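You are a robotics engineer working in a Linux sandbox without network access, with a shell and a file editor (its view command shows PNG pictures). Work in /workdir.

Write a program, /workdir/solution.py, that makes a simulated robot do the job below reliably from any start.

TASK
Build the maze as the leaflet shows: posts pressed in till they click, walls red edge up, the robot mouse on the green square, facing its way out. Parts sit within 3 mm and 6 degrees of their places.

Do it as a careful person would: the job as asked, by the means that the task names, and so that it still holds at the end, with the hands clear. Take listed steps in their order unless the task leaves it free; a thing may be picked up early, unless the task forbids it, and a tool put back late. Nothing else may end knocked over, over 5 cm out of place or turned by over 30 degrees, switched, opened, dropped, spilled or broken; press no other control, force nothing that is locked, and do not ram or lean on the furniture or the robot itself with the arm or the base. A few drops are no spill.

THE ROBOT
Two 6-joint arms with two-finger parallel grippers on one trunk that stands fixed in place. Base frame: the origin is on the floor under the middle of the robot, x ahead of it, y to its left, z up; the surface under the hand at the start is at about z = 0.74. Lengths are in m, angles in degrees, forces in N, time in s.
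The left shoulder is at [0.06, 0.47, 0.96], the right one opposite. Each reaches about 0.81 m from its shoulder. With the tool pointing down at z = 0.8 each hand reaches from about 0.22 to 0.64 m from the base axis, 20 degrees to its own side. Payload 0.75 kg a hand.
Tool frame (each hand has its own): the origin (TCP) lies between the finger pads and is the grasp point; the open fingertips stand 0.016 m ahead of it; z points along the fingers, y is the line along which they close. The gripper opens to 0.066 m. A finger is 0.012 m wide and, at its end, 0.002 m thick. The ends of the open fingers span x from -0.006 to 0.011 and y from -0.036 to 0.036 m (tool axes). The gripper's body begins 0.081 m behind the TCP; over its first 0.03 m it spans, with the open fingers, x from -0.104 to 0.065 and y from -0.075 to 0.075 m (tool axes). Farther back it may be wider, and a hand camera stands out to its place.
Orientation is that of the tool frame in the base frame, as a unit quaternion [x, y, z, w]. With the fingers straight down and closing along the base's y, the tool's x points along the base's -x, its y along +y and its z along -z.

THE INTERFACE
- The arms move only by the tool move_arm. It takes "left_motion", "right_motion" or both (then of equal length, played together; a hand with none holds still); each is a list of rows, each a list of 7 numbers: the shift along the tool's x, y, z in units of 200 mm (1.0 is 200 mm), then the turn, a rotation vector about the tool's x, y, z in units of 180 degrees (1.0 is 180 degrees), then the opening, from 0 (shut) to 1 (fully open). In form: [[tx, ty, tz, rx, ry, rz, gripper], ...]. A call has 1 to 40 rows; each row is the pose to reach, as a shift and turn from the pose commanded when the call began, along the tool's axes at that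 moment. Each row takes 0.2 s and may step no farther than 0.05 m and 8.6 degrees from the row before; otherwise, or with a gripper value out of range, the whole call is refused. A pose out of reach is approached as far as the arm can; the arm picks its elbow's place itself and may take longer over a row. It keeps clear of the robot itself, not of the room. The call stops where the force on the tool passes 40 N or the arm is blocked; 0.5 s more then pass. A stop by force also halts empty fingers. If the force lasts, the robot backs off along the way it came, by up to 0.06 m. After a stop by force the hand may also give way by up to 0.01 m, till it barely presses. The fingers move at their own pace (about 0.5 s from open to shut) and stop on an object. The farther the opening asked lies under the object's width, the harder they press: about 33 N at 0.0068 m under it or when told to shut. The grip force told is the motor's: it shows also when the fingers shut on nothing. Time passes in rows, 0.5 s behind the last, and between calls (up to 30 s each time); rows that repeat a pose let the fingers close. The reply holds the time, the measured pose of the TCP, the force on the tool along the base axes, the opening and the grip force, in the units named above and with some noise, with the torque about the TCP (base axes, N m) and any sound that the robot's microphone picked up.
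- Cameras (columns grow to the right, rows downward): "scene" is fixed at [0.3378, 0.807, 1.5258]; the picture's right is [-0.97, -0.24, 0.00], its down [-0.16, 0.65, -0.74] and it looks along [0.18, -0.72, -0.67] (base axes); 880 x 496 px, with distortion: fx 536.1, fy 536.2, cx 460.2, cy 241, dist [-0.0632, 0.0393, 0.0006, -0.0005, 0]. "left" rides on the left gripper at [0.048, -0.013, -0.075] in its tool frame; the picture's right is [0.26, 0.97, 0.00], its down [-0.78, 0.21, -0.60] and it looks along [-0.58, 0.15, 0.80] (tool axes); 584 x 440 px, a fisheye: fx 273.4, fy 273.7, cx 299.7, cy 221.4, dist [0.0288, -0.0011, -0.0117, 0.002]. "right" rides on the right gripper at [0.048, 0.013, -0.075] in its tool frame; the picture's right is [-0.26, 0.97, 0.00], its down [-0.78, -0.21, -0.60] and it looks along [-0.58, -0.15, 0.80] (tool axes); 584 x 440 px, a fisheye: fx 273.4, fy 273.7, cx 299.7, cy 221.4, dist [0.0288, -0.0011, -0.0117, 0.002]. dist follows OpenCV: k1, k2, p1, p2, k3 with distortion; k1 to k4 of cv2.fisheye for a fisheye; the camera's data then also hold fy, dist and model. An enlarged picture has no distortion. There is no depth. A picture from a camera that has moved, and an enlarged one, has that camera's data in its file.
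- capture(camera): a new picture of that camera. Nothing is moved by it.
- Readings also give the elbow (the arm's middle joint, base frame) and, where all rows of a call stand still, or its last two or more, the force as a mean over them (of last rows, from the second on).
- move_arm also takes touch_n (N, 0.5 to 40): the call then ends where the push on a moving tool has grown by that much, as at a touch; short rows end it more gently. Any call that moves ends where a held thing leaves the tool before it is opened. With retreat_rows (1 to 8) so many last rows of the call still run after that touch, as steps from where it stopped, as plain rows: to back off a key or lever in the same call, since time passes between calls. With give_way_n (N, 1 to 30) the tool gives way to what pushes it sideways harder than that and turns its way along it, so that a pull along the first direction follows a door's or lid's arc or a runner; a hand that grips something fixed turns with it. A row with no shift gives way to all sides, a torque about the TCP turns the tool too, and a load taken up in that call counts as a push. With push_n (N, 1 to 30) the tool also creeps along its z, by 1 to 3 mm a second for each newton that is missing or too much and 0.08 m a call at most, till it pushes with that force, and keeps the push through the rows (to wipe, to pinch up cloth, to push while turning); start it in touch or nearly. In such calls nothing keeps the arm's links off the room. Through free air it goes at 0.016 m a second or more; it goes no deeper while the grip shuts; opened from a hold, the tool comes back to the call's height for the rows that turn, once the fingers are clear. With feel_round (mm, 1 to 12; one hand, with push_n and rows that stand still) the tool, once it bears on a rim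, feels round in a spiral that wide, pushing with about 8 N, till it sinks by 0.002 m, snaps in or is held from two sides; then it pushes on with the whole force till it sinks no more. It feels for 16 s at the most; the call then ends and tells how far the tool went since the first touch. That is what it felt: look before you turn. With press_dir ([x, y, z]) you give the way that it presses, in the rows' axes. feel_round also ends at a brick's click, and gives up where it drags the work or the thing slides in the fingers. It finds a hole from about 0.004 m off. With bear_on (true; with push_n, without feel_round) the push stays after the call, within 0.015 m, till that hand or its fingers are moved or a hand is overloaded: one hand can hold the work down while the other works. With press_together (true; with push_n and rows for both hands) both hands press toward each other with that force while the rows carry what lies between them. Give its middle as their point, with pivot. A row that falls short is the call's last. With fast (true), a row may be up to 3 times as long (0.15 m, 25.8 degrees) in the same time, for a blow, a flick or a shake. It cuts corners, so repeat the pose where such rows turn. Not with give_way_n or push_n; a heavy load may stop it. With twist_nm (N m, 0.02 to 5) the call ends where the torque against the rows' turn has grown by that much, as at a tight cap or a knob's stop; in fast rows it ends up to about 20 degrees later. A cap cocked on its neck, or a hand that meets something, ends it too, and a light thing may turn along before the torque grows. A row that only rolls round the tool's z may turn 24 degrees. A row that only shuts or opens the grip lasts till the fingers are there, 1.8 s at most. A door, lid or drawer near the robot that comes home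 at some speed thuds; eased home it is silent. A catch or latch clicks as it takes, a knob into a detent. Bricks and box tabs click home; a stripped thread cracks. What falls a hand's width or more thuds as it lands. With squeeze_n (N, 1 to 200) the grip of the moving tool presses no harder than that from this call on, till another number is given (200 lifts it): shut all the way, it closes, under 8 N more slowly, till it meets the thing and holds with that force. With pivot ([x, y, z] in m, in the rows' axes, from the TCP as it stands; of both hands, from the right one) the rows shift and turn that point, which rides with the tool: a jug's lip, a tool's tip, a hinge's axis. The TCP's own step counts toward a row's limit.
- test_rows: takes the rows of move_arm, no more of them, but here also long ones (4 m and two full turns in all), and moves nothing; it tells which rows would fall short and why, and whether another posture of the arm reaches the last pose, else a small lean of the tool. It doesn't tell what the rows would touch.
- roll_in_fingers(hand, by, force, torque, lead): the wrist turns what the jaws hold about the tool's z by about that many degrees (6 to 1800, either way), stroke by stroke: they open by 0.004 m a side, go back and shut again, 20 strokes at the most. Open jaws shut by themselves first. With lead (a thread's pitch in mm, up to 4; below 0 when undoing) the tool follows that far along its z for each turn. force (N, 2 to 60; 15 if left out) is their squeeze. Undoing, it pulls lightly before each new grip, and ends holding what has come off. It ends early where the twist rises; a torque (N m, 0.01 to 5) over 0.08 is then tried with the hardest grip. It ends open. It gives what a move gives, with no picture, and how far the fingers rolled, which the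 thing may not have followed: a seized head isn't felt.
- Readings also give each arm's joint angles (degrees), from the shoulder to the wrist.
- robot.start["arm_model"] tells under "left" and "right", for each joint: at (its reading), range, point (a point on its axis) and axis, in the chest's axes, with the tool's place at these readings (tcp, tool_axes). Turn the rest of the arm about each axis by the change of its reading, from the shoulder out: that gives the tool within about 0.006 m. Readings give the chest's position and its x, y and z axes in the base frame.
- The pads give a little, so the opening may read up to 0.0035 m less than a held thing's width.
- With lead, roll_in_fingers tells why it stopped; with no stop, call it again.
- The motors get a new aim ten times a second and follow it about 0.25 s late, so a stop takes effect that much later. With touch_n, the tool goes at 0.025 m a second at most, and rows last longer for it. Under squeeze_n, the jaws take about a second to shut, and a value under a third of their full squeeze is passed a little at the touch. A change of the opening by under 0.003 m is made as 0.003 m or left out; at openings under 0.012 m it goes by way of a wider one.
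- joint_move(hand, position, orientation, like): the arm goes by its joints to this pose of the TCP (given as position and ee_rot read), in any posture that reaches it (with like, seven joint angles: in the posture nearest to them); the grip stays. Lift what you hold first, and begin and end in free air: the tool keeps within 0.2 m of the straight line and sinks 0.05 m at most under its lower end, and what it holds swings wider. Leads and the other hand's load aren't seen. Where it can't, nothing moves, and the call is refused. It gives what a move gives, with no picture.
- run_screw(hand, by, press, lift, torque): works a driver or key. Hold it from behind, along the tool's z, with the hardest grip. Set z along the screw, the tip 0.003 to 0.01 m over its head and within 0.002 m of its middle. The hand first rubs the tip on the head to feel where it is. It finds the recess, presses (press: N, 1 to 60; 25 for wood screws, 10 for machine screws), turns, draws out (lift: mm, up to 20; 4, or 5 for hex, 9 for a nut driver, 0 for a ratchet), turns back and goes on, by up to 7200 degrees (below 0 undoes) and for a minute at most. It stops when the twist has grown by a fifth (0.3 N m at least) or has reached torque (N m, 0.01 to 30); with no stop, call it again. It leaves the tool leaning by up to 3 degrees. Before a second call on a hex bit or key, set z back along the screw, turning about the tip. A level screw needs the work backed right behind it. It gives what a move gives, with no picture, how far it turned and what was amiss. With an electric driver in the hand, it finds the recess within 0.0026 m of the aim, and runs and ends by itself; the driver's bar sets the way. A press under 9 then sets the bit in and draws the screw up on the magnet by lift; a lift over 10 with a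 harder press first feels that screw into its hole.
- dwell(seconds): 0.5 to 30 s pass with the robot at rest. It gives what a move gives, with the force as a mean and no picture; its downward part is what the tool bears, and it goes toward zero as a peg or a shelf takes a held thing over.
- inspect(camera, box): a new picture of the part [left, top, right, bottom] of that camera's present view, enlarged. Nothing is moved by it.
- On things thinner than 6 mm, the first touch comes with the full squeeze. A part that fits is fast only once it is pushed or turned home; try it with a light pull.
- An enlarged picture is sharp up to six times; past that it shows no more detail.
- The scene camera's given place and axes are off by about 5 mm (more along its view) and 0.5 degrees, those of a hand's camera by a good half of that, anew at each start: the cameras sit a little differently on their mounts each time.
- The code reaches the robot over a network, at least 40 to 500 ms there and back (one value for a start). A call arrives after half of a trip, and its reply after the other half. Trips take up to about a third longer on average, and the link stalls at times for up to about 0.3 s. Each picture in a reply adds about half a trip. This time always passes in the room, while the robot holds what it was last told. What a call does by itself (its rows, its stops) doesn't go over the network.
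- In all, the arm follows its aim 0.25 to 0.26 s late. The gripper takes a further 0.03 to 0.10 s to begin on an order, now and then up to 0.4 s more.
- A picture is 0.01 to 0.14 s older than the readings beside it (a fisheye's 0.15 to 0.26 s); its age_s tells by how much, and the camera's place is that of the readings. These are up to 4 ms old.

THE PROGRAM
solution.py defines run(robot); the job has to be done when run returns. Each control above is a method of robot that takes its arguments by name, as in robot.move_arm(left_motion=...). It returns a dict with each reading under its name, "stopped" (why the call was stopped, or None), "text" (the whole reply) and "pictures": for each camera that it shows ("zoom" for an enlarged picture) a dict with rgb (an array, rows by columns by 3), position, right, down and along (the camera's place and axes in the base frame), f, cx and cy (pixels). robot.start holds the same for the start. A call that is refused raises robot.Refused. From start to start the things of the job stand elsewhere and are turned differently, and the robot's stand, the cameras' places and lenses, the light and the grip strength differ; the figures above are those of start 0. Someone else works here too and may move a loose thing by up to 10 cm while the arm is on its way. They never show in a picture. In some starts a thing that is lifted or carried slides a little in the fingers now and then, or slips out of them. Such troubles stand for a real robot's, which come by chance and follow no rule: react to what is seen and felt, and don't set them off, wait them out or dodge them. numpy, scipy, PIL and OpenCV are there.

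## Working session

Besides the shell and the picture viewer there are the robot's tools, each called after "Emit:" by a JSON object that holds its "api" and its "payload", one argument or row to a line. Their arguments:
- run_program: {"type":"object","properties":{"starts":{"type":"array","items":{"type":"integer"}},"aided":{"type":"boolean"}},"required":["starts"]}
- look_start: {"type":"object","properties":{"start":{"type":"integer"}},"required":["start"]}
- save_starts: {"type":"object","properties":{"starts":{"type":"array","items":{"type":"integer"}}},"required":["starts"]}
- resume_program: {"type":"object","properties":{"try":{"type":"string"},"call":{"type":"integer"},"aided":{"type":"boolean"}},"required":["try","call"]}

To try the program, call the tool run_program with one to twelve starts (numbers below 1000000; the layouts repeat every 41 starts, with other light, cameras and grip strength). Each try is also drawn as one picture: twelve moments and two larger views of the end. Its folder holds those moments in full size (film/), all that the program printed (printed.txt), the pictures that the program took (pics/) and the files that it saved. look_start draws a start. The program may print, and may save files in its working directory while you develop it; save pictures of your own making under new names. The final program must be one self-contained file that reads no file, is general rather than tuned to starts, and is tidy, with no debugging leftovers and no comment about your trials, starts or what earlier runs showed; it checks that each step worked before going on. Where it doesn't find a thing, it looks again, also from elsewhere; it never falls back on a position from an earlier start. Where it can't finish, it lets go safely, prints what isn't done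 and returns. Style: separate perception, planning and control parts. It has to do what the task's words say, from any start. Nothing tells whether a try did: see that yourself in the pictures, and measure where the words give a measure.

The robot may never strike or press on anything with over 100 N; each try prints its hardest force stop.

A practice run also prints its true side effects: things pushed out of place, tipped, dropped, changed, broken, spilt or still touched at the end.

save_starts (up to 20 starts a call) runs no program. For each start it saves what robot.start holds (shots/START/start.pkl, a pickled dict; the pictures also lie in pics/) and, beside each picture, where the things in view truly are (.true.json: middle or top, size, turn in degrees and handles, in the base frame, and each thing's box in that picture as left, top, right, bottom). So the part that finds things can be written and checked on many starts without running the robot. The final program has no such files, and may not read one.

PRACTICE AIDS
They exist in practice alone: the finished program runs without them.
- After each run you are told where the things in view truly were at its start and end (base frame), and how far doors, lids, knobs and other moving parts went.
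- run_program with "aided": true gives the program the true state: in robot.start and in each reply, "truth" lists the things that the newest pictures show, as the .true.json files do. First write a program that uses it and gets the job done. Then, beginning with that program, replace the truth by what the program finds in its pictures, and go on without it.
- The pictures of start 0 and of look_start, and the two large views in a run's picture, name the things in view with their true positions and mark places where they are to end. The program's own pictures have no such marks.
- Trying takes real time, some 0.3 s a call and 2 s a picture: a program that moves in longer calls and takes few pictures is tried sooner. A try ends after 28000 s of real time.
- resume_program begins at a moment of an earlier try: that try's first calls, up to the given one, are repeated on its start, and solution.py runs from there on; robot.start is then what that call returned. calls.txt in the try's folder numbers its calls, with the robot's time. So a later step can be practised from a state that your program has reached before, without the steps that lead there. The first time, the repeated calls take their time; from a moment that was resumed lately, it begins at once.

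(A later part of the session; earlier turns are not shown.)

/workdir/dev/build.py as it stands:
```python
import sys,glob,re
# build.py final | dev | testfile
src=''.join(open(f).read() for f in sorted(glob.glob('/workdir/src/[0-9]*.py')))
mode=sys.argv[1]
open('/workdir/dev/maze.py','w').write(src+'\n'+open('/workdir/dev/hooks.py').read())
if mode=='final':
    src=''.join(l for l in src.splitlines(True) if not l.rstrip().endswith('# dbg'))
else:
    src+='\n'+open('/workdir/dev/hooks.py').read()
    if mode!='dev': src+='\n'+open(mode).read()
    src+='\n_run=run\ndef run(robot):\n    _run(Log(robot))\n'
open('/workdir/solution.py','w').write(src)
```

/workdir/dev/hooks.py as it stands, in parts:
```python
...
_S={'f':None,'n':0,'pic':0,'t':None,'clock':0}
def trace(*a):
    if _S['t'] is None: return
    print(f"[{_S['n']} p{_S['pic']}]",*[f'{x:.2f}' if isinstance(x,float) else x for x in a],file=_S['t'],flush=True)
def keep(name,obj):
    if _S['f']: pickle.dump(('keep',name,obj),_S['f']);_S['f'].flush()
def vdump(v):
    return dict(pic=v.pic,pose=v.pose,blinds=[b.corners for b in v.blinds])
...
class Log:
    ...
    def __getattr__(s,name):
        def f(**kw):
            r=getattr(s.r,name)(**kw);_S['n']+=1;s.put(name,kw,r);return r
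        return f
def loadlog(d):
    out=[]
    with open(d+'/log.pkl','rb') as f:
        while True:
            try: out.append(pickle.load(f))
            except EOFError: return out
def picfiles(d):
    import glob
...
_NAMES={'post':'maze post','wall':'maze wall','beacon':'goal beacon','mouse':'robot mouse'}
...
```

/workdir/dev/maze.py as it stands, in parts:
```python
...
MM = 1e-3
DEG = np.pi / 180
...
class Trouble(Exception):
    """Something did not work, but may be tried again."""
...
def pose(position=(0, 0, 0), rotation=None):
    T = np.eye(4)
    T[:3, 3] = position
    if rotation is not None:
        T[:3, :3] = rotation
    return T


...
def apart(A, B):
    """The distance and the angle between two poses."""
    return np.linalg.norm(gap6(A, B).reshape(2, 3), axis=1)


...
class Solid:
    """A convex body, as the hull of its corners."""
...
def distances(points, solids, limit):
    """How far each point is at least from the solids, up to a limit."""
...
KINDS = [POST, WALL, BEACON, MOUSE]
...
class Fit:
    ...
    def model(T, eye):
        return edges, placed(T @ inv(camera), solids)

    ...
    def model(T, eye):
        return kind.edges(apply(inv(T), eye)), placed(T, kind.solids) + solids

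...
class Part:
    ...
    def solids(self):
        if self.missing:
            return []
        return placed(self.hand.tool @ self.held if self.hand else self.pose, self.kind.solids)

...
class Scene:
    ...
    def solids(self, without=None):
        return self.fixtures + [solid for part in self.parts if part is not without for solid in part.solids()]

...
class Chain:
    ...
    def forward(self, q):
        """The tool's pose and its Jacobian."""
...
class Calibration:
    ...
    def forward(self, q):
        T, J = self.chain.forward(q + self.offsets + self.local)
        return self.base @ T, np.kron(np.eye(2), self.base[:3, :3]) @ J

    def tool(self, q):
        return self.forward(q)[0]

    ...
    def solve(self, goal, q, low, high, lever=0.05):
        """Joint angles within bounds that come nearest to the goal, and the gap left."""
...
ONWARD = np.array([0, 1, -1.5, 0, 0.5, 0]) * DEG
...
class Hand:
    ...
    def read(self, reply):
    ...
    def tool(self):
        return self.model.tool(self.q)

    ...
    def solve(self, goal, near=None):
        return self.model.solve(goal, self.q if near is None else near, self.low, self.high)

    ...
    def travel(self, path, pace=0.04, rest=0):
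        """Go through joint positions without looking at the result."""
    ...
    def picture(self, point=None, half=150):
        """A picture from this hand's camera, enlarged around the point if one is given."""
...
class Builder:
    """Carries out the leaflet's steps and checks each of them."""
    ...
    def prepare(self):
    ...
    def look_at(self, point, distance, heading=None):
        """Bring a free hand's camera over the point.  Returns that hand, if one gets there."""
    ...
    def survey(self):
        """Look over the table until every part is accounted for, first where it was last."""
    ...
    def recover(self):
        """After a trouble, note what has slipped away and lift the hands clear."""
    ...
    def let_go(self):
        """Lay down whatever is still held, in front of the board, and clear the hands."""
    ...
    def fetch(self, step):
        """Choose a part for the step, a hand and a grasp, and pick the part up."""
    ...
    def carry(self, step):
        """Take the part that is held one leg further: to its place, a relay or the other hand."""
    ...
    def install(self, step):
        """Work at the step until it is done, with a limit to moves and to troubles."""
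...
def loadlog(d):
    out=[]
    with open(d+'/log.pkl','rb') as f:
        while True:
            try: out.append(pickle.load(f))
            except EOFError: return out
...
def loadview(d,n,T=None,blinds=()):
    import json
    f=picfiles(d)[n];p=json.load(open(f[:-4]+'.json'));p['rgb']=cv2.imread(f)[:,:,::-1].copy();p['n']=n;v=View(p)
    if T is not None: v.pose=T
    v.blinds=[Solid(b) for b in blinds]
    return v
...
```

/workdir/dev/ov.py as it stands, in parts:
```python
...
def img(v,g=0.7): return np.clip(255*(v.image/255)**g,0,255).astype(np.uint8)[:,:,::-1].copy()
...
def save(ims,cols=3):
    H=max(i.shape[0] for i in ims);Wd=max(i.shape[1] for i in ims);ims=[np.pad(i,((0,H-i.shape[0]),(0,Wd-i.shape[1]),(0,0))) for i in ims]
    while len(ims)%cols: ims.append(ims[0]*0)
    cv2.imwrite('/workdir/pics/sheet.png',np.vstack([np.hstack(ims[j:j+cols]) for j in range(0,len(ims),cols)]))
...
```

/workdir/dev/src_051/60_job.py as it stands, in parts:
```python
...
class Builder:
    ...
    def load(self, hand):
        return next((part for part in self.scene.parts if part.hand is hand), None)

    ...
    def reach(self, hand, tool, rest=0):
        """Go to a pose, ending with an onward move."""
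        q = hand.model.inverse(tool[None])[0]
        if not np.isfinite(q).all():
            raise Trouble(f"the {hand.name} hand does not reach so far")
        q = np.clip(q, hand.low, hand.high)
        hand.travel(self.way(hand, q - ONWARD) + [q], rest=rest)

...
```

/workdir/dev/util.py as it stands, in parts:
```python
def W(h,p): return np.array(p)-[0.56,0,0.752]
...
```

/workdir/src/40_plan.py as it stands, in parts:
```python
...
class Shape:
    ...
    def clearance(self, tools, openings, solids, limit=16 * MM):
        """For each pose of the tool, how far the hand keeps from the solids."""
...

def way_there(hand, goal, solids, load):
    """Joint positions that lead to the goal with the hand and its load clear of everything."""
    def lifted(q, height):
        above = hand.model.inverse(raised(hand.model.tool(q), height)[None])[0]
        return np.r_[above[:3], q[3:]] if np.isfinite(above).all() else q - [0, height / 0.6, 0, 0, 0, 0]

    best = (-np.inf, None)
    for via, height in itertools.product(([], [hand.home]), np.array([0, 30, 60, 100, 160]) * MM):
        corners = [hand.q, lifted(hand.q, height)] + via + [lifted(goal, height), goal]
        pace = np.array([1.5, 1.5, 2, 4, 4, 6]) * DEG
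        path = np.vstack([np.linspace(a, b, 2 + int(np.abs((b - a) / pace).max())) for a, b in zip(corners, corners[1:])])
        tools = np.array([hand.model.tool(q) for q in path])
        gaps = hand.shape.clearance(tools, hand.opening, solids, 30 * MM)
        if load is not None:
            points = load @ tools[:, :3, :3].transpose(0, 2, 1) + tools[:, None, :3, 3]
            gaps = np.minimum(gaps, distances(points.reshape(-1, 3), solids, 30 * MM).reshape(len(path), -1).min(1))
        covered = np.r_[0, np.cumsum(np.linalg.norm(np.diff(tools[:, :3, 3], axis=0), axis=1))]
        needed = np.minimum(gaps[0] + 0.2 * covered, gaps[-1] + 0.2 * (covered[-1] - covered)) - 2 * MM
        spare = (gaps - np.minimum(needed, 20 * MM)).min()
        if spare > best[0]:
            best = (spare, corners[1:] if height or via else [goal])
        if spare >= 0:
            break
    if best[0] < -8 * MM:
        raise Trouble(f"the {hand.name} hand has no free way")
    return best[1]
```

```bash
cd /workdir; python3 - <<'E'
s=open('dev/hooks.py').read()
s=s.replace("""        def f(**kw):
            r=getattr(s.r,name)(**kw);""","""        def f(**kw):
            slip=False
            if name=='move_arm' and _S.get('slip') is not None:
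                key=list(kw)[0];rows=kw[key]
                if rows[0][6]==0 and len(rows)>=4:
                    k=int(_S['slip']*(len(rows)-1));_S['slip']=None;slip=True
                    rows=(rows+rows[-1:]*3)[:min(k+3,40)];kw={key:[r[:6]+[0.9 if i in(k,k+1) else 0] for i,r in enumerate(rows)]}
            r=getattr(s.r,name)(**kw)
            if slip: r['stopped']='(test) the held thing left the tool'
            """)
s=s.replace("""            _S['n']+=1;s.put""","""            _S['n']+=1;s.put""")
open('dev/hooks.py','w').write(s)
E
sed -n 26,42p dev/hooks.py
cat > dev/e17.py <<'E'
def run(robot):
    b=Builder(robot);b.prepare();b.survey();b.survey=lambda:None
    rng=np.random.default_rng(int(abs(robot.start['left_position'][0])*1e4))
    posts=rng.random()<0.0
    for n,step in enumerate(b.steps):
        drop=(n in DROPS)
        try:
            if not drop:
                if n in BUILD: b.install(step)
                continue
            b.fetch(step);_S['slip']=rng.uniform(0.15,0.95)
            try: b.carry(step)
            except Trouble as t: trace('TROUBLE',t)
            b.recover();part=step.part
            if not part.missing: continue
            point=np.r_[part.pose[:2,3],0];vs=[]
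            for hd in(None,1.2,-1.2):
                h=b.look_at(point,0.26,hd)
                if h:
                    v=h.picture(point);vs.append(vdump(v))
                    if len(vs)==1: T=[t for t in robot.truth if t['name']==_NAMES[part.kind.name]]
            keep('drop',(part.kind.name,part.pose,vs,[s.corners for s in b.scene.solids()],T))
        except (Trouble,Hopeless) as t:
            trace('FAILED',t);b.recover();b.let_go()
E
(echo 'DROPS=[0,1,2,3,4,5,6,7,8,12,13];BUILD=[]'; cat dev/e17.py) > dev/e17a.py; (echo 'DROPS=[7,9,10,11,12,13];BUILD=[0,1,2,3,4,5,6,8]'; cat dev/e17.py) > dev/e17b.py; python3 dev/build.py dev/e17a.py
```

```text
            ex=[l for l in r.get('text','').split('\n') if not l.startswith(('clock','left_','right_','chest','left joints','right joints')) and 'times; it has' not in l and l.strip()]
            if name in('capture',): ex=[]
            if ex or r.get('stopped'): trace('TEXT',name,r.get('stopped'),ex)
    def __getattr__(s,name):
        def f(**kw):
            slip=False
            if name=='move_arm' and _S.get('slip') is not None:
                key=list(kw)[0];rows=kw[key]
                if rows[0][6]==0 and len(rows)>=4:
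                    k=int(_S['slip']*(len(rows)-1));_S['slip']=None;slip=True
                    rows=(rows+rows[-1:]*3)[:min(k+3,40)];kw={key:[r[:6]+[0.9 if i in(k,k+1) else 0] for i,r in enumerate(rows)]}
            r=getattr(s.r,name)(**kw)
            if slip: r['stopped']='(test) the held thing left the tool'
            _S['n']+=1;s.put(name,kw,r);return r
        return f
def loadlog(d):
    out=[]
```

Emit:
{"api": "run_program", "payload": {
  "starts": [1,5,14,16],
  "aided": true
}}

```text
start 1: the program crashed; ended at 106 s after 86 calls; force stops 0; side effects: maze post5 is still touched; picture: runs/054_start1/film.png
truly, at the start (base frame, m): maze wall middle [0.311, -0.216, 0.76], turned -91.0 degrees; maze wall middle [0.494, -0.297, 0.76], turned -106.0 degrees; maze wall middle [0.549, -0.317, 0.76], turned -94.0 degrees; maze wall middle [0.589, -0.314, 0.76], turned -80.0 degrees; maze wall middle [0.63, -0.269, 0.76], turned -91.0 degrees; maze wall middle [0.668, -0.339, 0.76], turned -79.0 degrees; goal beacon middle [0.645, 0.265, 0.77], turned 90.0 degrees; robot mouse middle [0.756, 0.328, 0.756], turned -78.0 degrees; maze post middle [0.455, 0.325, 0.768], turned -90.0 degrees; maze post middle [0.505, 0.325, 0.768], turned -90.0 degrees; maze post middle [0.555, 0.325, 0.768], turned -90.0 degrees; maze post middle [0.455, 0.275, 0.768], turned -90.0 degrees; maze post middle [0.505, 0.275, 0.768], turned -90.0 degrees; maze post middle [0.555, 0.275, 0.768], turned -90.0 degrees
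truly, at the end (base frame, m): maze wall middle [0.311, -0.216, 0.76], turned -91.0 degrees; maze wall middle [0.494, -0.297, 0.76], turned -106.0 degrees; maze wall middle [0.549, -0.317, 0.76], turned -94.0 degrees; maze wall middle [0.589, -0.314, 0.76], turned -80.0 degrees; maze wall middle [0.63, -0.269, 0.76], turned -91.0 degrees; maze wall middle [0.668, -0.339, 0.76], turned -79.0 degrees; goal beacon middle [0.645, 0.265, 0.77], turned 90.0 degrees; robot mouse middle [0.756, 0.328, 0.756], turned -78.0 degrees; maze post middle [0.505, 0.325, 0.768], turned -90.0 degrees; maze post middle [0.555, 0.325, 0.768], turned -90.0 degrees; maze post middle [0.455, 0.275, 0.768], turned -90.0 degrees; maze post middle [0.505, 0.275, 0.768], turned -90.0 degrees; maze post middle [0.554, 0.275, 0.808], turned -91.0 degrees; leaflet middle [0.852, -0.062, 0.873], turned -89.0 degrees
Traceback (most recent call last):
  File "solution.py", line 2063, in run
    _run(Log(robot))
    ~~~~^^^^^^^^^^^^
  File "solution.py", line 2046, in run
    b.fetch(step);_S['slip']=rng.uniform(0.15,0.95)
    ~~~~~~~^^^^^^
  File "solution.py", line 1828, in fetch
    checkpoint(self, 'taken')  # dbg
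    ~~~~~~~~~~^^^^^^^^^^^^^^^
  File "solution.py", line 2021, in checkpoint
    with open(f'state_{n}.pkl','wb') as f: _P(f).dump((n,b))
                                           ~~~~~~~~~~^^^^^^^
AttributeError: Can't get local object 'run.<locals>.<lambda>'

start 5: the program crashed; ended at 116 s after 86 calls; force stops 0; side effects: maze post5 is still touched; picture: runs/054_start5/film.png
truly, at the start (base frame, m): maze wall middle [0.34, -0.266, 0.76], turned -101.0 degrees; maze wall middle [0.452, -0.272, 0.76], turned -78.0 degrees; maze wall middle [0.544, -0.289, 0.76], turned -78.0 degrees; maze wall middle [0.493, -0.338, 0.76], turned -84.0 degrees; maze wall middle [0.601, -0.277, 0.76], turned -122.0 degrees; maze wall middle [0.754, -0.232, 0.76], turned -116.0 degrees; goal beacon middle [0.645, 0.265, 0.77], turned 90.0 degrees; robot mouse middle [0.635, 0.354, 0.756], turned -54.0 degrees; maze post middle [0.455, 0.325, 0.768], turned -90.0 degrees; maze post middle [0.505, 0.325, 0.768], turned -90.0 degrees; maze post middle [0.555, 0.325, 0.768], turned -90.0 degrees; maze post middle [0.455, 0.275, 0.768], turned -90.0 degrees; maze post middle [0.505, 0.275, 0.768], turned -90.0 degrees; maze post middle [0.555, 0.275, 0.768], turned -90.0 degrees
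truly, at the end (base frame, m): maze wall middle [0.34, -0.266, 0.76], turned -101.0 degrees; maze wall middle [0.452, -0.272, 0.76], turned -78.0 degrees; maze wall middle [0.544, -0.289, 0.76], turned -78.0 degrees; maze wall middle [0.493, -0.338, 0.76], turned -84.0 degrees; maze wall middle [0.601, -0.277, 0.76], turned -122.0 degrees; maze wall middle [0.754, -0.232, 0.76], turned -116.0 degrees; goal beacon middle [0.645, 0.265, 0.77], turned 90.0 degrees; robot mouse middle [0.635, 0.354, 0.756], turned -54.0 degrees; maze post middle [0.505, 0.325, 0.768], turned -90.0 degrees; maze post middle [0.555, 0.325, 0.768], turned -90.0 degrees; maze post middle [0.455, 0.275, 0.768], turned -90.0 degrees; maze post middle [0.505, 0.275, 0.768], turned -90.0 degrees; maze post middle [0.552, 0.275, 0.809], turned -91.0 degrees; leaflet middle [0.819, 0.048, 0.873], turned -91.0 degrees
Traceback (most recent call last):
  File "solution.py", line 2063, in run
    _run(Log(robot))
    ~~~~^^^^^^^^^^^^
  File "solution.py", line 2046, in run
    b.fetch(step);_S['slip']=rng.uniform(0.15,0.95)
    ~~~~~~~^^^^^^
  File "solution.py", line 1828, in fetch
    checkpoint(self, 'taken')  # dbg
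    ~~~~~~~~~~^^^^^^^^^^^^^^^
  File "solution.py", line 2021, in checkpoint
    with open(f'state_{n}.pkl','wb') as f: _P(f).dump((n,b))
                                           ~~~~~~~~~~^^^^^^^
AttributeError: Can't get local object 'run.<locals>.<lambda>'

start 14: the program crashed; ended at 112 s after 85 calls; force stops 0; side effects: maze post5 is still touched; picture: runs/054_start14/film.png
truly, at the start (base frame, m): maze wall middle [0.389, -0.177, 0.76], turned -71.0 degrees; maze wall middle [0.401, -0.297, 0.76], turned -66.0 degrees; maze wall middle [0.538, -0.324, 0.76], turned -67.0 degrees; maze wall middle [0.583, -0.285, 0.76], turned -91.0 degrees; maze wall middle [0.635, -0.295, 0.76], turned -96.0 degrees; maze wall middle [0.726, -0.324, 0.76], turned -106.0 degrees; goal beacon middle [0.645, 0.265, 0.77], turned 90.0 degrees; robot mouse middle [0.769, 0.262, 0.756], turned -69.0 degrees; maze post middle [0.455, 0.325, 0.768], turned -90.0 degrees; maze post middle [0.505, 0.325, 0.768], turned -90.0 degrees; maze post middle [0.555, 0.325, 0.768], turned -90.0 degrees; maze post middle [0.455, 0.275, 0.768], turned -90.0 degrees; maze post middle [0.505, 0.275, 0.768], turned -90.0 degrees; maze post middle [0.555, 0.275, 0.768], turned -90.0 degrees
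truly, at the end (base frame, m): maze wall middle [0.389, -0.177, 0.76], turned -71.0 degrees; maze wall middle [0.401, -0.297, 0.76], turned -66.0 degrees; maze wall middle [0.538, -0.324, 0.76], turned -67.0 degrees; maze wall middle [0.583, -0.285, 0.76], turned -91.0 degrees; maze wall middle [0.635, -0.295, 0.76], turned -96.0 degrees; maze wall middle [0.726, -0.324, 0.76], turned -106.0 degrees; goal beacon middle [0.645, 0.265, 0.77], turned 90.0 degrees; robot mouse middle [0.769, 0.262, 0.756], turned -69.0 degrees; maze post middle [0.455, 0.325, 0.768], turned -90.0 degrees; maze post middle [0.505, 0.325, 0.768], turned -90.0 degrees; maze post middle [0.555, 0.325, 0.768], turned -90.0 degrees; maze post middle [0.455, 0.275, 0.768], turned -90.0 degrees; maze post middle [0.505, 0.275, 0.768], turned -90.0 degrees; maze post middle [0.554, 0.275, 0.811], turned -91.0 degrees; leaflet middle [0.819, -0.004, 0.873], turned -89.0 degrees
Traceback (most recent call last):
  File "solution.py", line 2063, in run
    _run(Log(robot))
    ~~~~^^^^^^^^^^^^
  File "solution.py", line 2046, in run
    b.fetch(step);_S['slip']=rng.uniform(0.15,0.95)
    ~~~~~~~^^^^^^
  File "solution.py", line 1828, in fetch
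    checkpoint(self, 'taken')  # dbg
    ~~~~~~~~~~^^^^^^^^^^^^^^^
  File "solution.py", line 2021, in checkpoint
    with open(f'state_{n}.pkl','wb') as f: _P(f).dump((n,b))
                                           ~~~~~~~~~~^^^^^^^
AttributeError: Can't get local object 'run.<locals>.<lambda>'

start 16: the program crashed; ended at 129 s after 85 calls; force stops 0; side effects: maze post5 is still touched; picture: runs/054_start16/film.png
truly, at the start (base frame, m): maze wall middle [0.37, -0.181, 0.76], turned -77.0 degrees; maze wall middle [0.476, -0.264, 0.76], turned -76.0 degrees; maze wall middle [0.537, -0.285, 0.76], turned -100.0 degrees; maze wall middle [0.594, -0.27, 0.76], turned -97.0 degrees; maze wall middle [0.634, -0.26, 0.76], turned -86.0 degrees; maze wall middle [0.725, -0.281, 0.76], turned -94.0 degrees; goal beacon middle [0.645, 0.265, 0.77], turned 90.0 degrees; robot mouse middle [0.767, 0.357, 0.756], turned -95.0 degrees; maze post middle [0.455, 0.325, 0.768], turned -90.0 degrees; maze post middle [0.505, 0.325, 0.768], turned -90.0 degrees; maze post middle [0.555, 0.325, 0.768], turned -90.0 degrees; maze post middle [0.455, 0.275, 0.768], turned -90.0 degrees; maze post middle [0.505, 0.275, 0.768], turned -90.0 degrees; maze post middle [0.555, 0.275, 0.768], turned -90.0 degrees
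truly, at the end (base frame, m): maze wall middle [0.37, -0.181, 0.76], turned -77.0 degrees; maze wall middle [0.476, -0.264, 0.76], turned -76.0 degrees; maze wall middle [0.537, -0.285, 0.76], turned -100.0 degrees; maze wall middle [0.594, -0.27, 0.76], turned -97.0 degrees; maze wall middle [0.634, -0.26, 0.76], turned -86.0 degrees; maze wall middle [0.725, -0.281, 0.76], turned -94.0 degrees; goal beacon middle [0.645, 0.265, 0.77], turned 90.0 degrees; robot mouse middle [0.767, 0.357, 0.756], turned -95.0 degrees; maze post middle [0.505, 0.325, 0.768], turned -90.0 degrees; maze post middle [0.555, 0.325, 0.768], turned -90.0 degrees; maze post middle [0.455, 0.275, 0.768], turned -90.0 degrees; maze post middle [0.505, 0.275, 0.768], turned -90.0 degrees; maze post middle [0.554, 0.276, 0.813], turned -92.0 degrees; leaflet middle [0.854, -0.012, 0.873], turned -92.0 degrees
Traceback (most recent call last):
  File "solution.py", line 2063, in run
    _run(Log(robot))
    ~~~~^^^^^^^^^^^^
  File "solution.py", line 2046, in run
    b.fetch(step);_S['slip']=rng.uniform(0.15,0.95)
    ~~~~~~~^^^^^^
  File "solution.py", line 1828, in fetch
    checkpoint(self, 'taken')  # dbg
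    ~~~~~~~~~~^^^^^^^^^^^^^^^
  File "solution.py", line 2021, in checkpoint
    with open(f'state_{n}.pkl','wb') as f: _P(f).dump((n,b))
                                           ~~~~~~~~~~^^^^^^^
AttributeError: Can't get local object 'run.<locals>.<lambda>'
```

```bash
cd /workdir; sed -i 's/b.survey=lambda:None/Builder.survey=lambda s:None/' dev/e17*.py; python3 dev/build.py dev/e17a.py
```

```text
(no output)
```

Emit:
{"api": "run_program", "payload": {
  "starts": [14],
  "aided": true
}}

```text
start 14: the program ran to its end; ended at 461 s after 304 calls; force stops 0; side effects: none; picture: runs/055_start14/film.png
truly, at the start (base frame, m): maze wall middle [0.389, -0.177, 0.76], turned -71.0 degrees; maze wall middle [0.401, -0.297, 0.76], turned -66.0 degrees; maze wall middle [0.538, -0.324, 0.76], turned -67.0 degrees; maze wall middle [0.583, -0.285, 0.76], turned -91.0 degrees; maze wall middle [0.635, -0.295, 0.76], turned -96.0 degrees; maze wall middle [0.726, -0.324, 0.76], turned -106.0 degrees; goal beacon middle [0.645, 0.265, 0.77], turned 90.0 degrees; robot mouse middle [0.769, 0.262, 0.756], turned -69.0 degrees; maze post middle [0.455, 0.325, 0.768], turned -90.0 degrees; maze post middle [0.505, 0.325, 0.768], turned -90.0 degrees; maze post middle [0.555, 0.325, 0.768], turned -90.0 degrees; maze post middle [0.455, 0.275, 0.768], turned -90.0 degrees; maze post middle [0.505, 0.275, 0.768], turned -90.0 degrees; maze post middle [0.555, 0.275, 0.768], turned -90.0 degrees
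truly, at the end (base frame, m):
```

```bash
cd /workdir; grep -c . runs/055_start14/trace.txt; grep 'TROUBLE\|FAILED' runs/055_start14/trace.txt | cut -c1-150; cat > dev/d1.py <<'E'
exec(open('/workdir/dev/ov.py').read())
def drops(dirs):
    for d in dirs:
        for rec in loadlog(d):
            if rec[0]=='keep' and rec[1]=='drop':
                name,T,vs,solids,truth=rec[2]
                yield d,next(k for k in KINDS if k.name==name),T,[loadview(d,v['pic'],v['pose'],v['blinds']) for v in vs],[Solid(c) for c in solids],truth
if __name__=='__main__':
    ims=[]
    for d,kind,T,vs,S,truth in drops(sys.argv[1:]):
        print(kind.name,T[:3,3]/MM,len(vs),[(np.round(W(0,t['centre'])/MM),t['tilt']) for t in truth if t['tilt']>5])
        if vs: ims.append(cv2.resize(img(vs[0],0.9),(400,400),interpolation=cv2.INTER_AREA))
    save(ims,4)
E
python3 dev/d1.py runs/055_start14 | cut -c1-250
```

```text
210
[87 p45] TROUBLE the left arm was held up: (test) the held thing left the tool
[109 p50] TROUBLE the left arm was held up: (test) the held thing left the tool
[132 p55] TROUBLE the left arm was held up: (test) the held thing left the tool
[155 p60] TROUBLE the left arm was held up: (test) the held thing left the tool
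[175 p65] TROUBLE the left arm was held up: (test) the held thing left the tool
[198 p70] TROUBLE the left arm was held up: (test) the held thing left the tool
[217 p75] TROUBLE the left arm was held up: (test) the held thing left the tool
[237 p80] TROUBLE the right arm was held up: (test) the held thing left the tool
[256 p85] TROUBLE the right arm was held up: (test) the held thing left the tool
[278 p90] TROUBLE the left arm was held up: (test) the held thing left the tool
[297 p95] TROUBLE the left arm was held up: (test) the held thing left the tool
post [-41.72  -4.88  94.01] 3 [(array([ 0., 59.,  7.]), 90)]
post [30.71 10.91 21.15] 3 [(array([12.,  0.,  7.]), 90), (array([ 0., 59.,  7.]), 90)]
post [-57.04   8.33  22.72] 3 [(array([-110.,   34.,    7.]), 90), (array([12.,  0.,  7.]), 90), (array([ 0., 59.,  7.]), 90)]
post [41.55 90.16 55.62] 3 [(array([-110.,   34.,    7.]), 90), (array([12.,  0.,  7.]), 90), (array([27., 80.,  7.]), 90), (array([-8., 56.,  7.]), 90)]
post [-14.19  66.05  98.64] 3 [(array([ 21., 149.,   7.]), 90), (array([-110.,   34.,    7.]), 90), (array([12.,  0.,  7.]), 90), (array([27., 80.,  7.]), 90), (array([-8., 56.,  7.]), 90)]
post [-35.06 148.75  98.99] 3 [(array([  1., 302.,   7.]), 90), (array([ 21., 149.,   7.]), 90), (array([-110.,   34.,    7.]), 90), (array([12.,  0.,  7.]), 90), (array([27., 80.,  7.]), 90), (array([-8., 56.,  7.]), 90)]
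wall [ 30.46 145.87  53.06] 3 [(array([ 76., -51.,   6.]), 90)]
wall [ -81.17 -282.13  187.19] 3 []
wall [-208.25    4.04   57.31] 3 []
beacon [-43.68  76.77 108.28] 3 []
mouse [ 81.32  80.48 218.51] 3 []
```

View /workdir/pics/sheet.png

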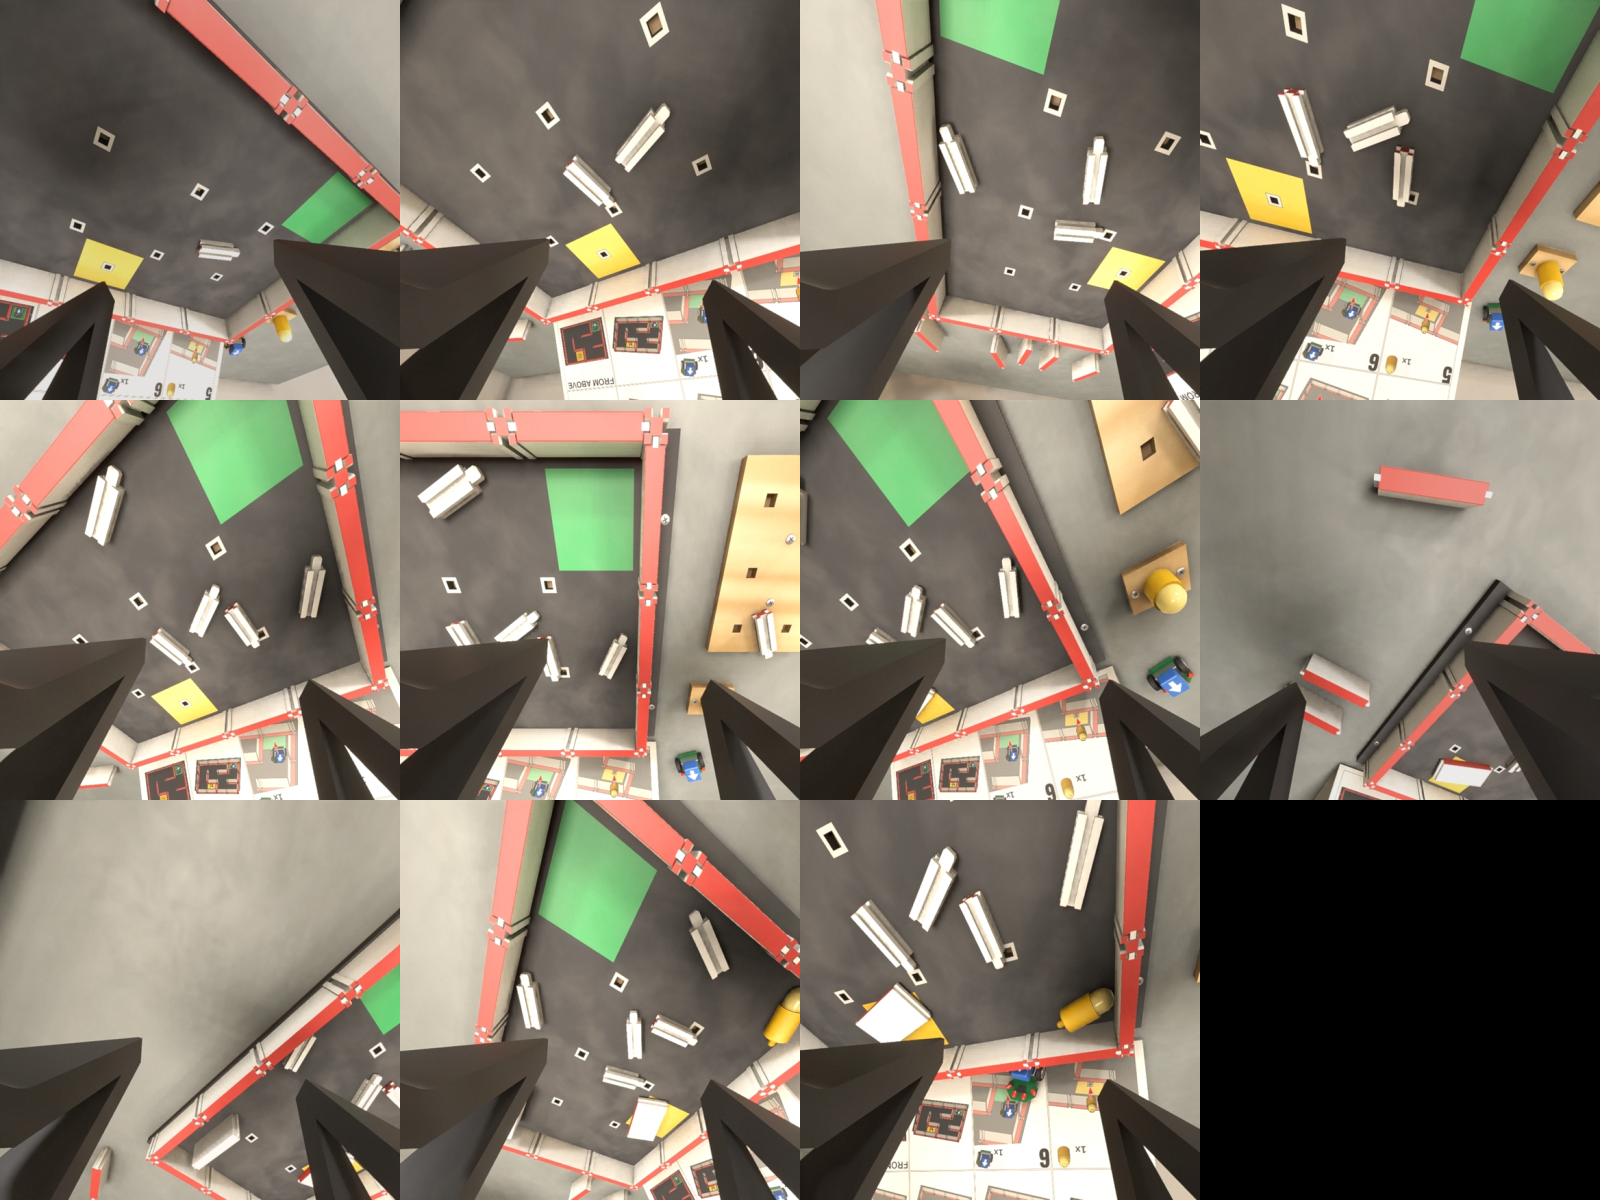

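```bash
cd /workdir; python3 - <<'E'
s=open('src/40_plan.py').read()
i=s.index('def way_there')
s=s[:i]+'''def straight_way(hand, start, goal, level):
    """Joint positions that keep the tool on a straight line, but not below a level."""
    def bent(q, point):
        for _ in range(4):
            T, J = hand.model.forward(q)
            A = J[:3, :3]
            q = q + np.r_[np.linalg.solve(A.T @ A + 1e-4 * np.eye(3), A.T @ (point - T[:3, 3])), 0, 0, 0]
        return q

    a, b = hand.model.tool(start), hand.model.tool(goal)
    count = 2 + int(max(apart(a, b)[0] / 0.045, np.abs(goal - start).max() / (12 * DEG)))
    points = np.linspace(a[:3, 3], b[:3, 3], count)
    way = [bent(q, np.r_[x, y, max(z, level)]) for q, (x, y, z) in zip(np.linspace(start, goal, count), points)]
    return way[int(a[2, 3] >= level):count - int(b[2, 3] >= level)] + [goal]


def way_there(hand, goal, solids, load):
    """The lowest way to the goal on which the hand and its load keep clear of everything."""
    best = (-np.inf, None)
    pace = np.array([1.5, 1.5, 2, 4, 4, 6]) * DEG
    for via, level in itertools.product(([], [hand.home]), np.array([0, 60, 80, 95, 110, 130, 160, 200]) * MM):
        stations = [hand.q] + via + [goal]
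        way = [q for a, b in zip(stations, stations[1:]) for q in straight_way(hand, a, b, level)]
        path = [np.linspace(a, b, 2 + int(np.abs((b - a) / pace).max())) for a, b in zip([hand.q] + way, way)]
        tools = np.array([hand.model.tool(q) for q in np.vstack(path)])
        gaps = hand.shape.clearance(tools, hand.opening, solids, 30 * MM)
        if load is not None:
            points = load @ tools[:, :3, :3].transpose(0, 2, 1) + tools[:, None, :3, 3]
            gaps = np.minimum(gaps, distances(points.reshape(-1, 3), solids, 30 * MM).reshape(len(tools), -1).min(1))
        covered = np.r_[0, np.cumsum(np.linalg.norm(np.diff(tools[:, :3, 3], axis=0), axis=1))]
        needed = np.minimum(gaps[0] + 0.2 * covered, gaps[-1] + 0.2 * (covered[-1] - covered)) - 2 * MM
        spare = (gaps - np.minimum(needed, 20 * MM)).min()
        if spare > best[0]:
            best = (spare, way)
        if spare >= 0:
            break
    trace('  way', hand.name, level / MM, len(via), best[0] / MM, len(best[1]))  # dbg
    if best[0] < -8 * MM:
        raise Trouble(f"the {hand.name} hand has no free way")
    return best[1]
'''
open('src/40_plan.py','w').write(s)
def sub(f,a,b):
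    s=open(f).read();assert s.count(a)==1,(f,a,s.count(a));open(f,'w').write(s.replace(a,b))
sub('src/60_job.py',"""        hand.travel(self.way(hand, q - ONWARD) + [q], rest=rest)""","""        hand.travel(self.way(hand, q - ONWARD) + [q], 0.025 if self.load(hand) else 0.04, rest)""")
E
python3 dev/build.py dev/e17b.py
```

```text
(no output)
```

Emit:
{"api": "run_program", "payload": {
  "starts": [16],
  "aided": true
}}

```text
start 16: the program ran to its end; ended at 969 s after 590 calls; force stops 0; side effects: none; picture: runs/056_start16/film.png
truly, at the start (base frame, m): maze wall middle [0.37, -0.181, 0.76], turned -77.0 degrees; maze wall middle [0.476, -0.264, 0.76], turned -76.0 degrees; maze wall middle [0.537, -0.285, 0.76], turned -100.0 degrees; maze wall middle [0.594, -0.27, 0.76], turned -97.0 degrees; maze wall middle [0.634, -0.26, 0.76], turned -86.0 degrees; maze wall middle [0.725, -0.281, 0.76], turned -94.0 degrees; goal beacon middle [0.645, 0.265, 0.77], turned 90.0 degrees; robot mouse middle [0.767, 0.357, 0.756], turned -95.0 degrees; maze post middle [0.455, 0.325, 0.768], turned -90.0 degrees; maze post middle [0.505, 0.325, 0.768], turned -90.0 degrees; maze post middle [0.555, 0.325, 0.768], turned -90.0 degrees; maze post middle [0.455, 0.275, 0.768], turned -90.0 degrees; maze post middle [0.505, 0.275, 0.768], turned -90.0 degrees; maze post middle [0.555, 0.275, 0.768], turned -90.0 degrees
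truly, at the end (base frame, m): maze wall middle [0.605, 0.135, 0.772], turned -90.0 degrees; maze wall middle [0.604, -0.124, 0.761], turned -171.0 degrees; maze wall middle [0.47, 0.089, 0.772], turned 0.0 degrees; maze wall middle [0.521, -0.133, 0.758], turned 174.0 degrees; maze wall middle [0.668, -0.127, 0.758], turned -88.0 degrees; maze wall middle [0.608, -0.152, 0.767], turned -179.0 degrees; goal beacon middle [0.365, 0.021, 0.752], turned 102.0 degrees; robot mouse middle [0.473, 0.115, 0.771], turned 68.0 degrees; maze post middle [0.515, 0.09, 0.768], turned -1.0 degrees; maze post middle [0.515, 0.0, 0.768], turned -89.0 degrees; maze post middle [0.515, -0.09, 0.768], turned -87.0 degrees; maze post middle [0.605, 0.0, 0.768], turned 180.0 degrees; maze post middle [0.605, 0.09, 0.768], turned 0.0 degrees; maze post middle [0.605, -0.09, 0.768], turned 179.0 degrees; leaflet middle [0.854, -0.012, 0.873], turned -92.0 degrees
```

```bash
cd /workdir; grep 'TROUBLE\|FAILED' runs/056_start16/trace.txt | cut -c1-150; grep ' way ' runs/056_start16/trace.txt | awk '{print $5,$6,($7<0)?"neg":""}' | sort -n | uniq -c | tr '\n' ';'; grep ' way ' runs/056_start16/trace.txt | awk '$7<0' | head; python3 dev/d1.py runs/056_start16 | cut -c1-250
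```

```text
[434 p86] TROUBLE the right arm was held up: (test) the held thing left the tool
[501 p99] TROUBLE the right arm was held up: (test) the held thing left the tool
[522 p104] TROUBLE the right arm was held up: (test) the held thing left the tool
[541 p109] TROUBLE the right arm was held up: (test) the held thing left the tool
[564 p114] TROUBLE the left arm was held up: (test) the held thing left the tool
[583 p119] TROUBLE the left arm was held up: (test) the held thing left the tool
     86 0.00 0 ;      2 80.00 0 ;      6 110.00 0 ;      8 130.00 0 ;      1 160.00 0 ;wall [-28.29 -82.47  62.9 ] 3 [(array([ -36., -133.,    6.]), 90)]
wall [  13.34 -128.82  105.99] 3 [(array([  48., -129.,    8.]), 90), (array([ -36., -133.,    6.]), 90)]
wall [ 38.45 -93.7   66.54] 3 [(array([  44., -128.,    8.]), 90), (array([ -38., -133.,    6.]), 90), (array([ 107., -127.,    6.]), 90)]
wall [  -6.31 -107.87   80.34] 3 [(array([  44., -124.,    9.]), 97), (array([ -39., -133.,    6.]), 90), (array([ 108., -127.,    6.]), 90), (array([  48., -152.,   15.]), 113)]
beacon [-167.06    5.23   79.7 ] 3 [(array([-195.,   21.,    0.]), 90)]
mouse [-117.52  103.09   68.55] 3 [(array([-87., 115.,  19.]), 158)]
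```

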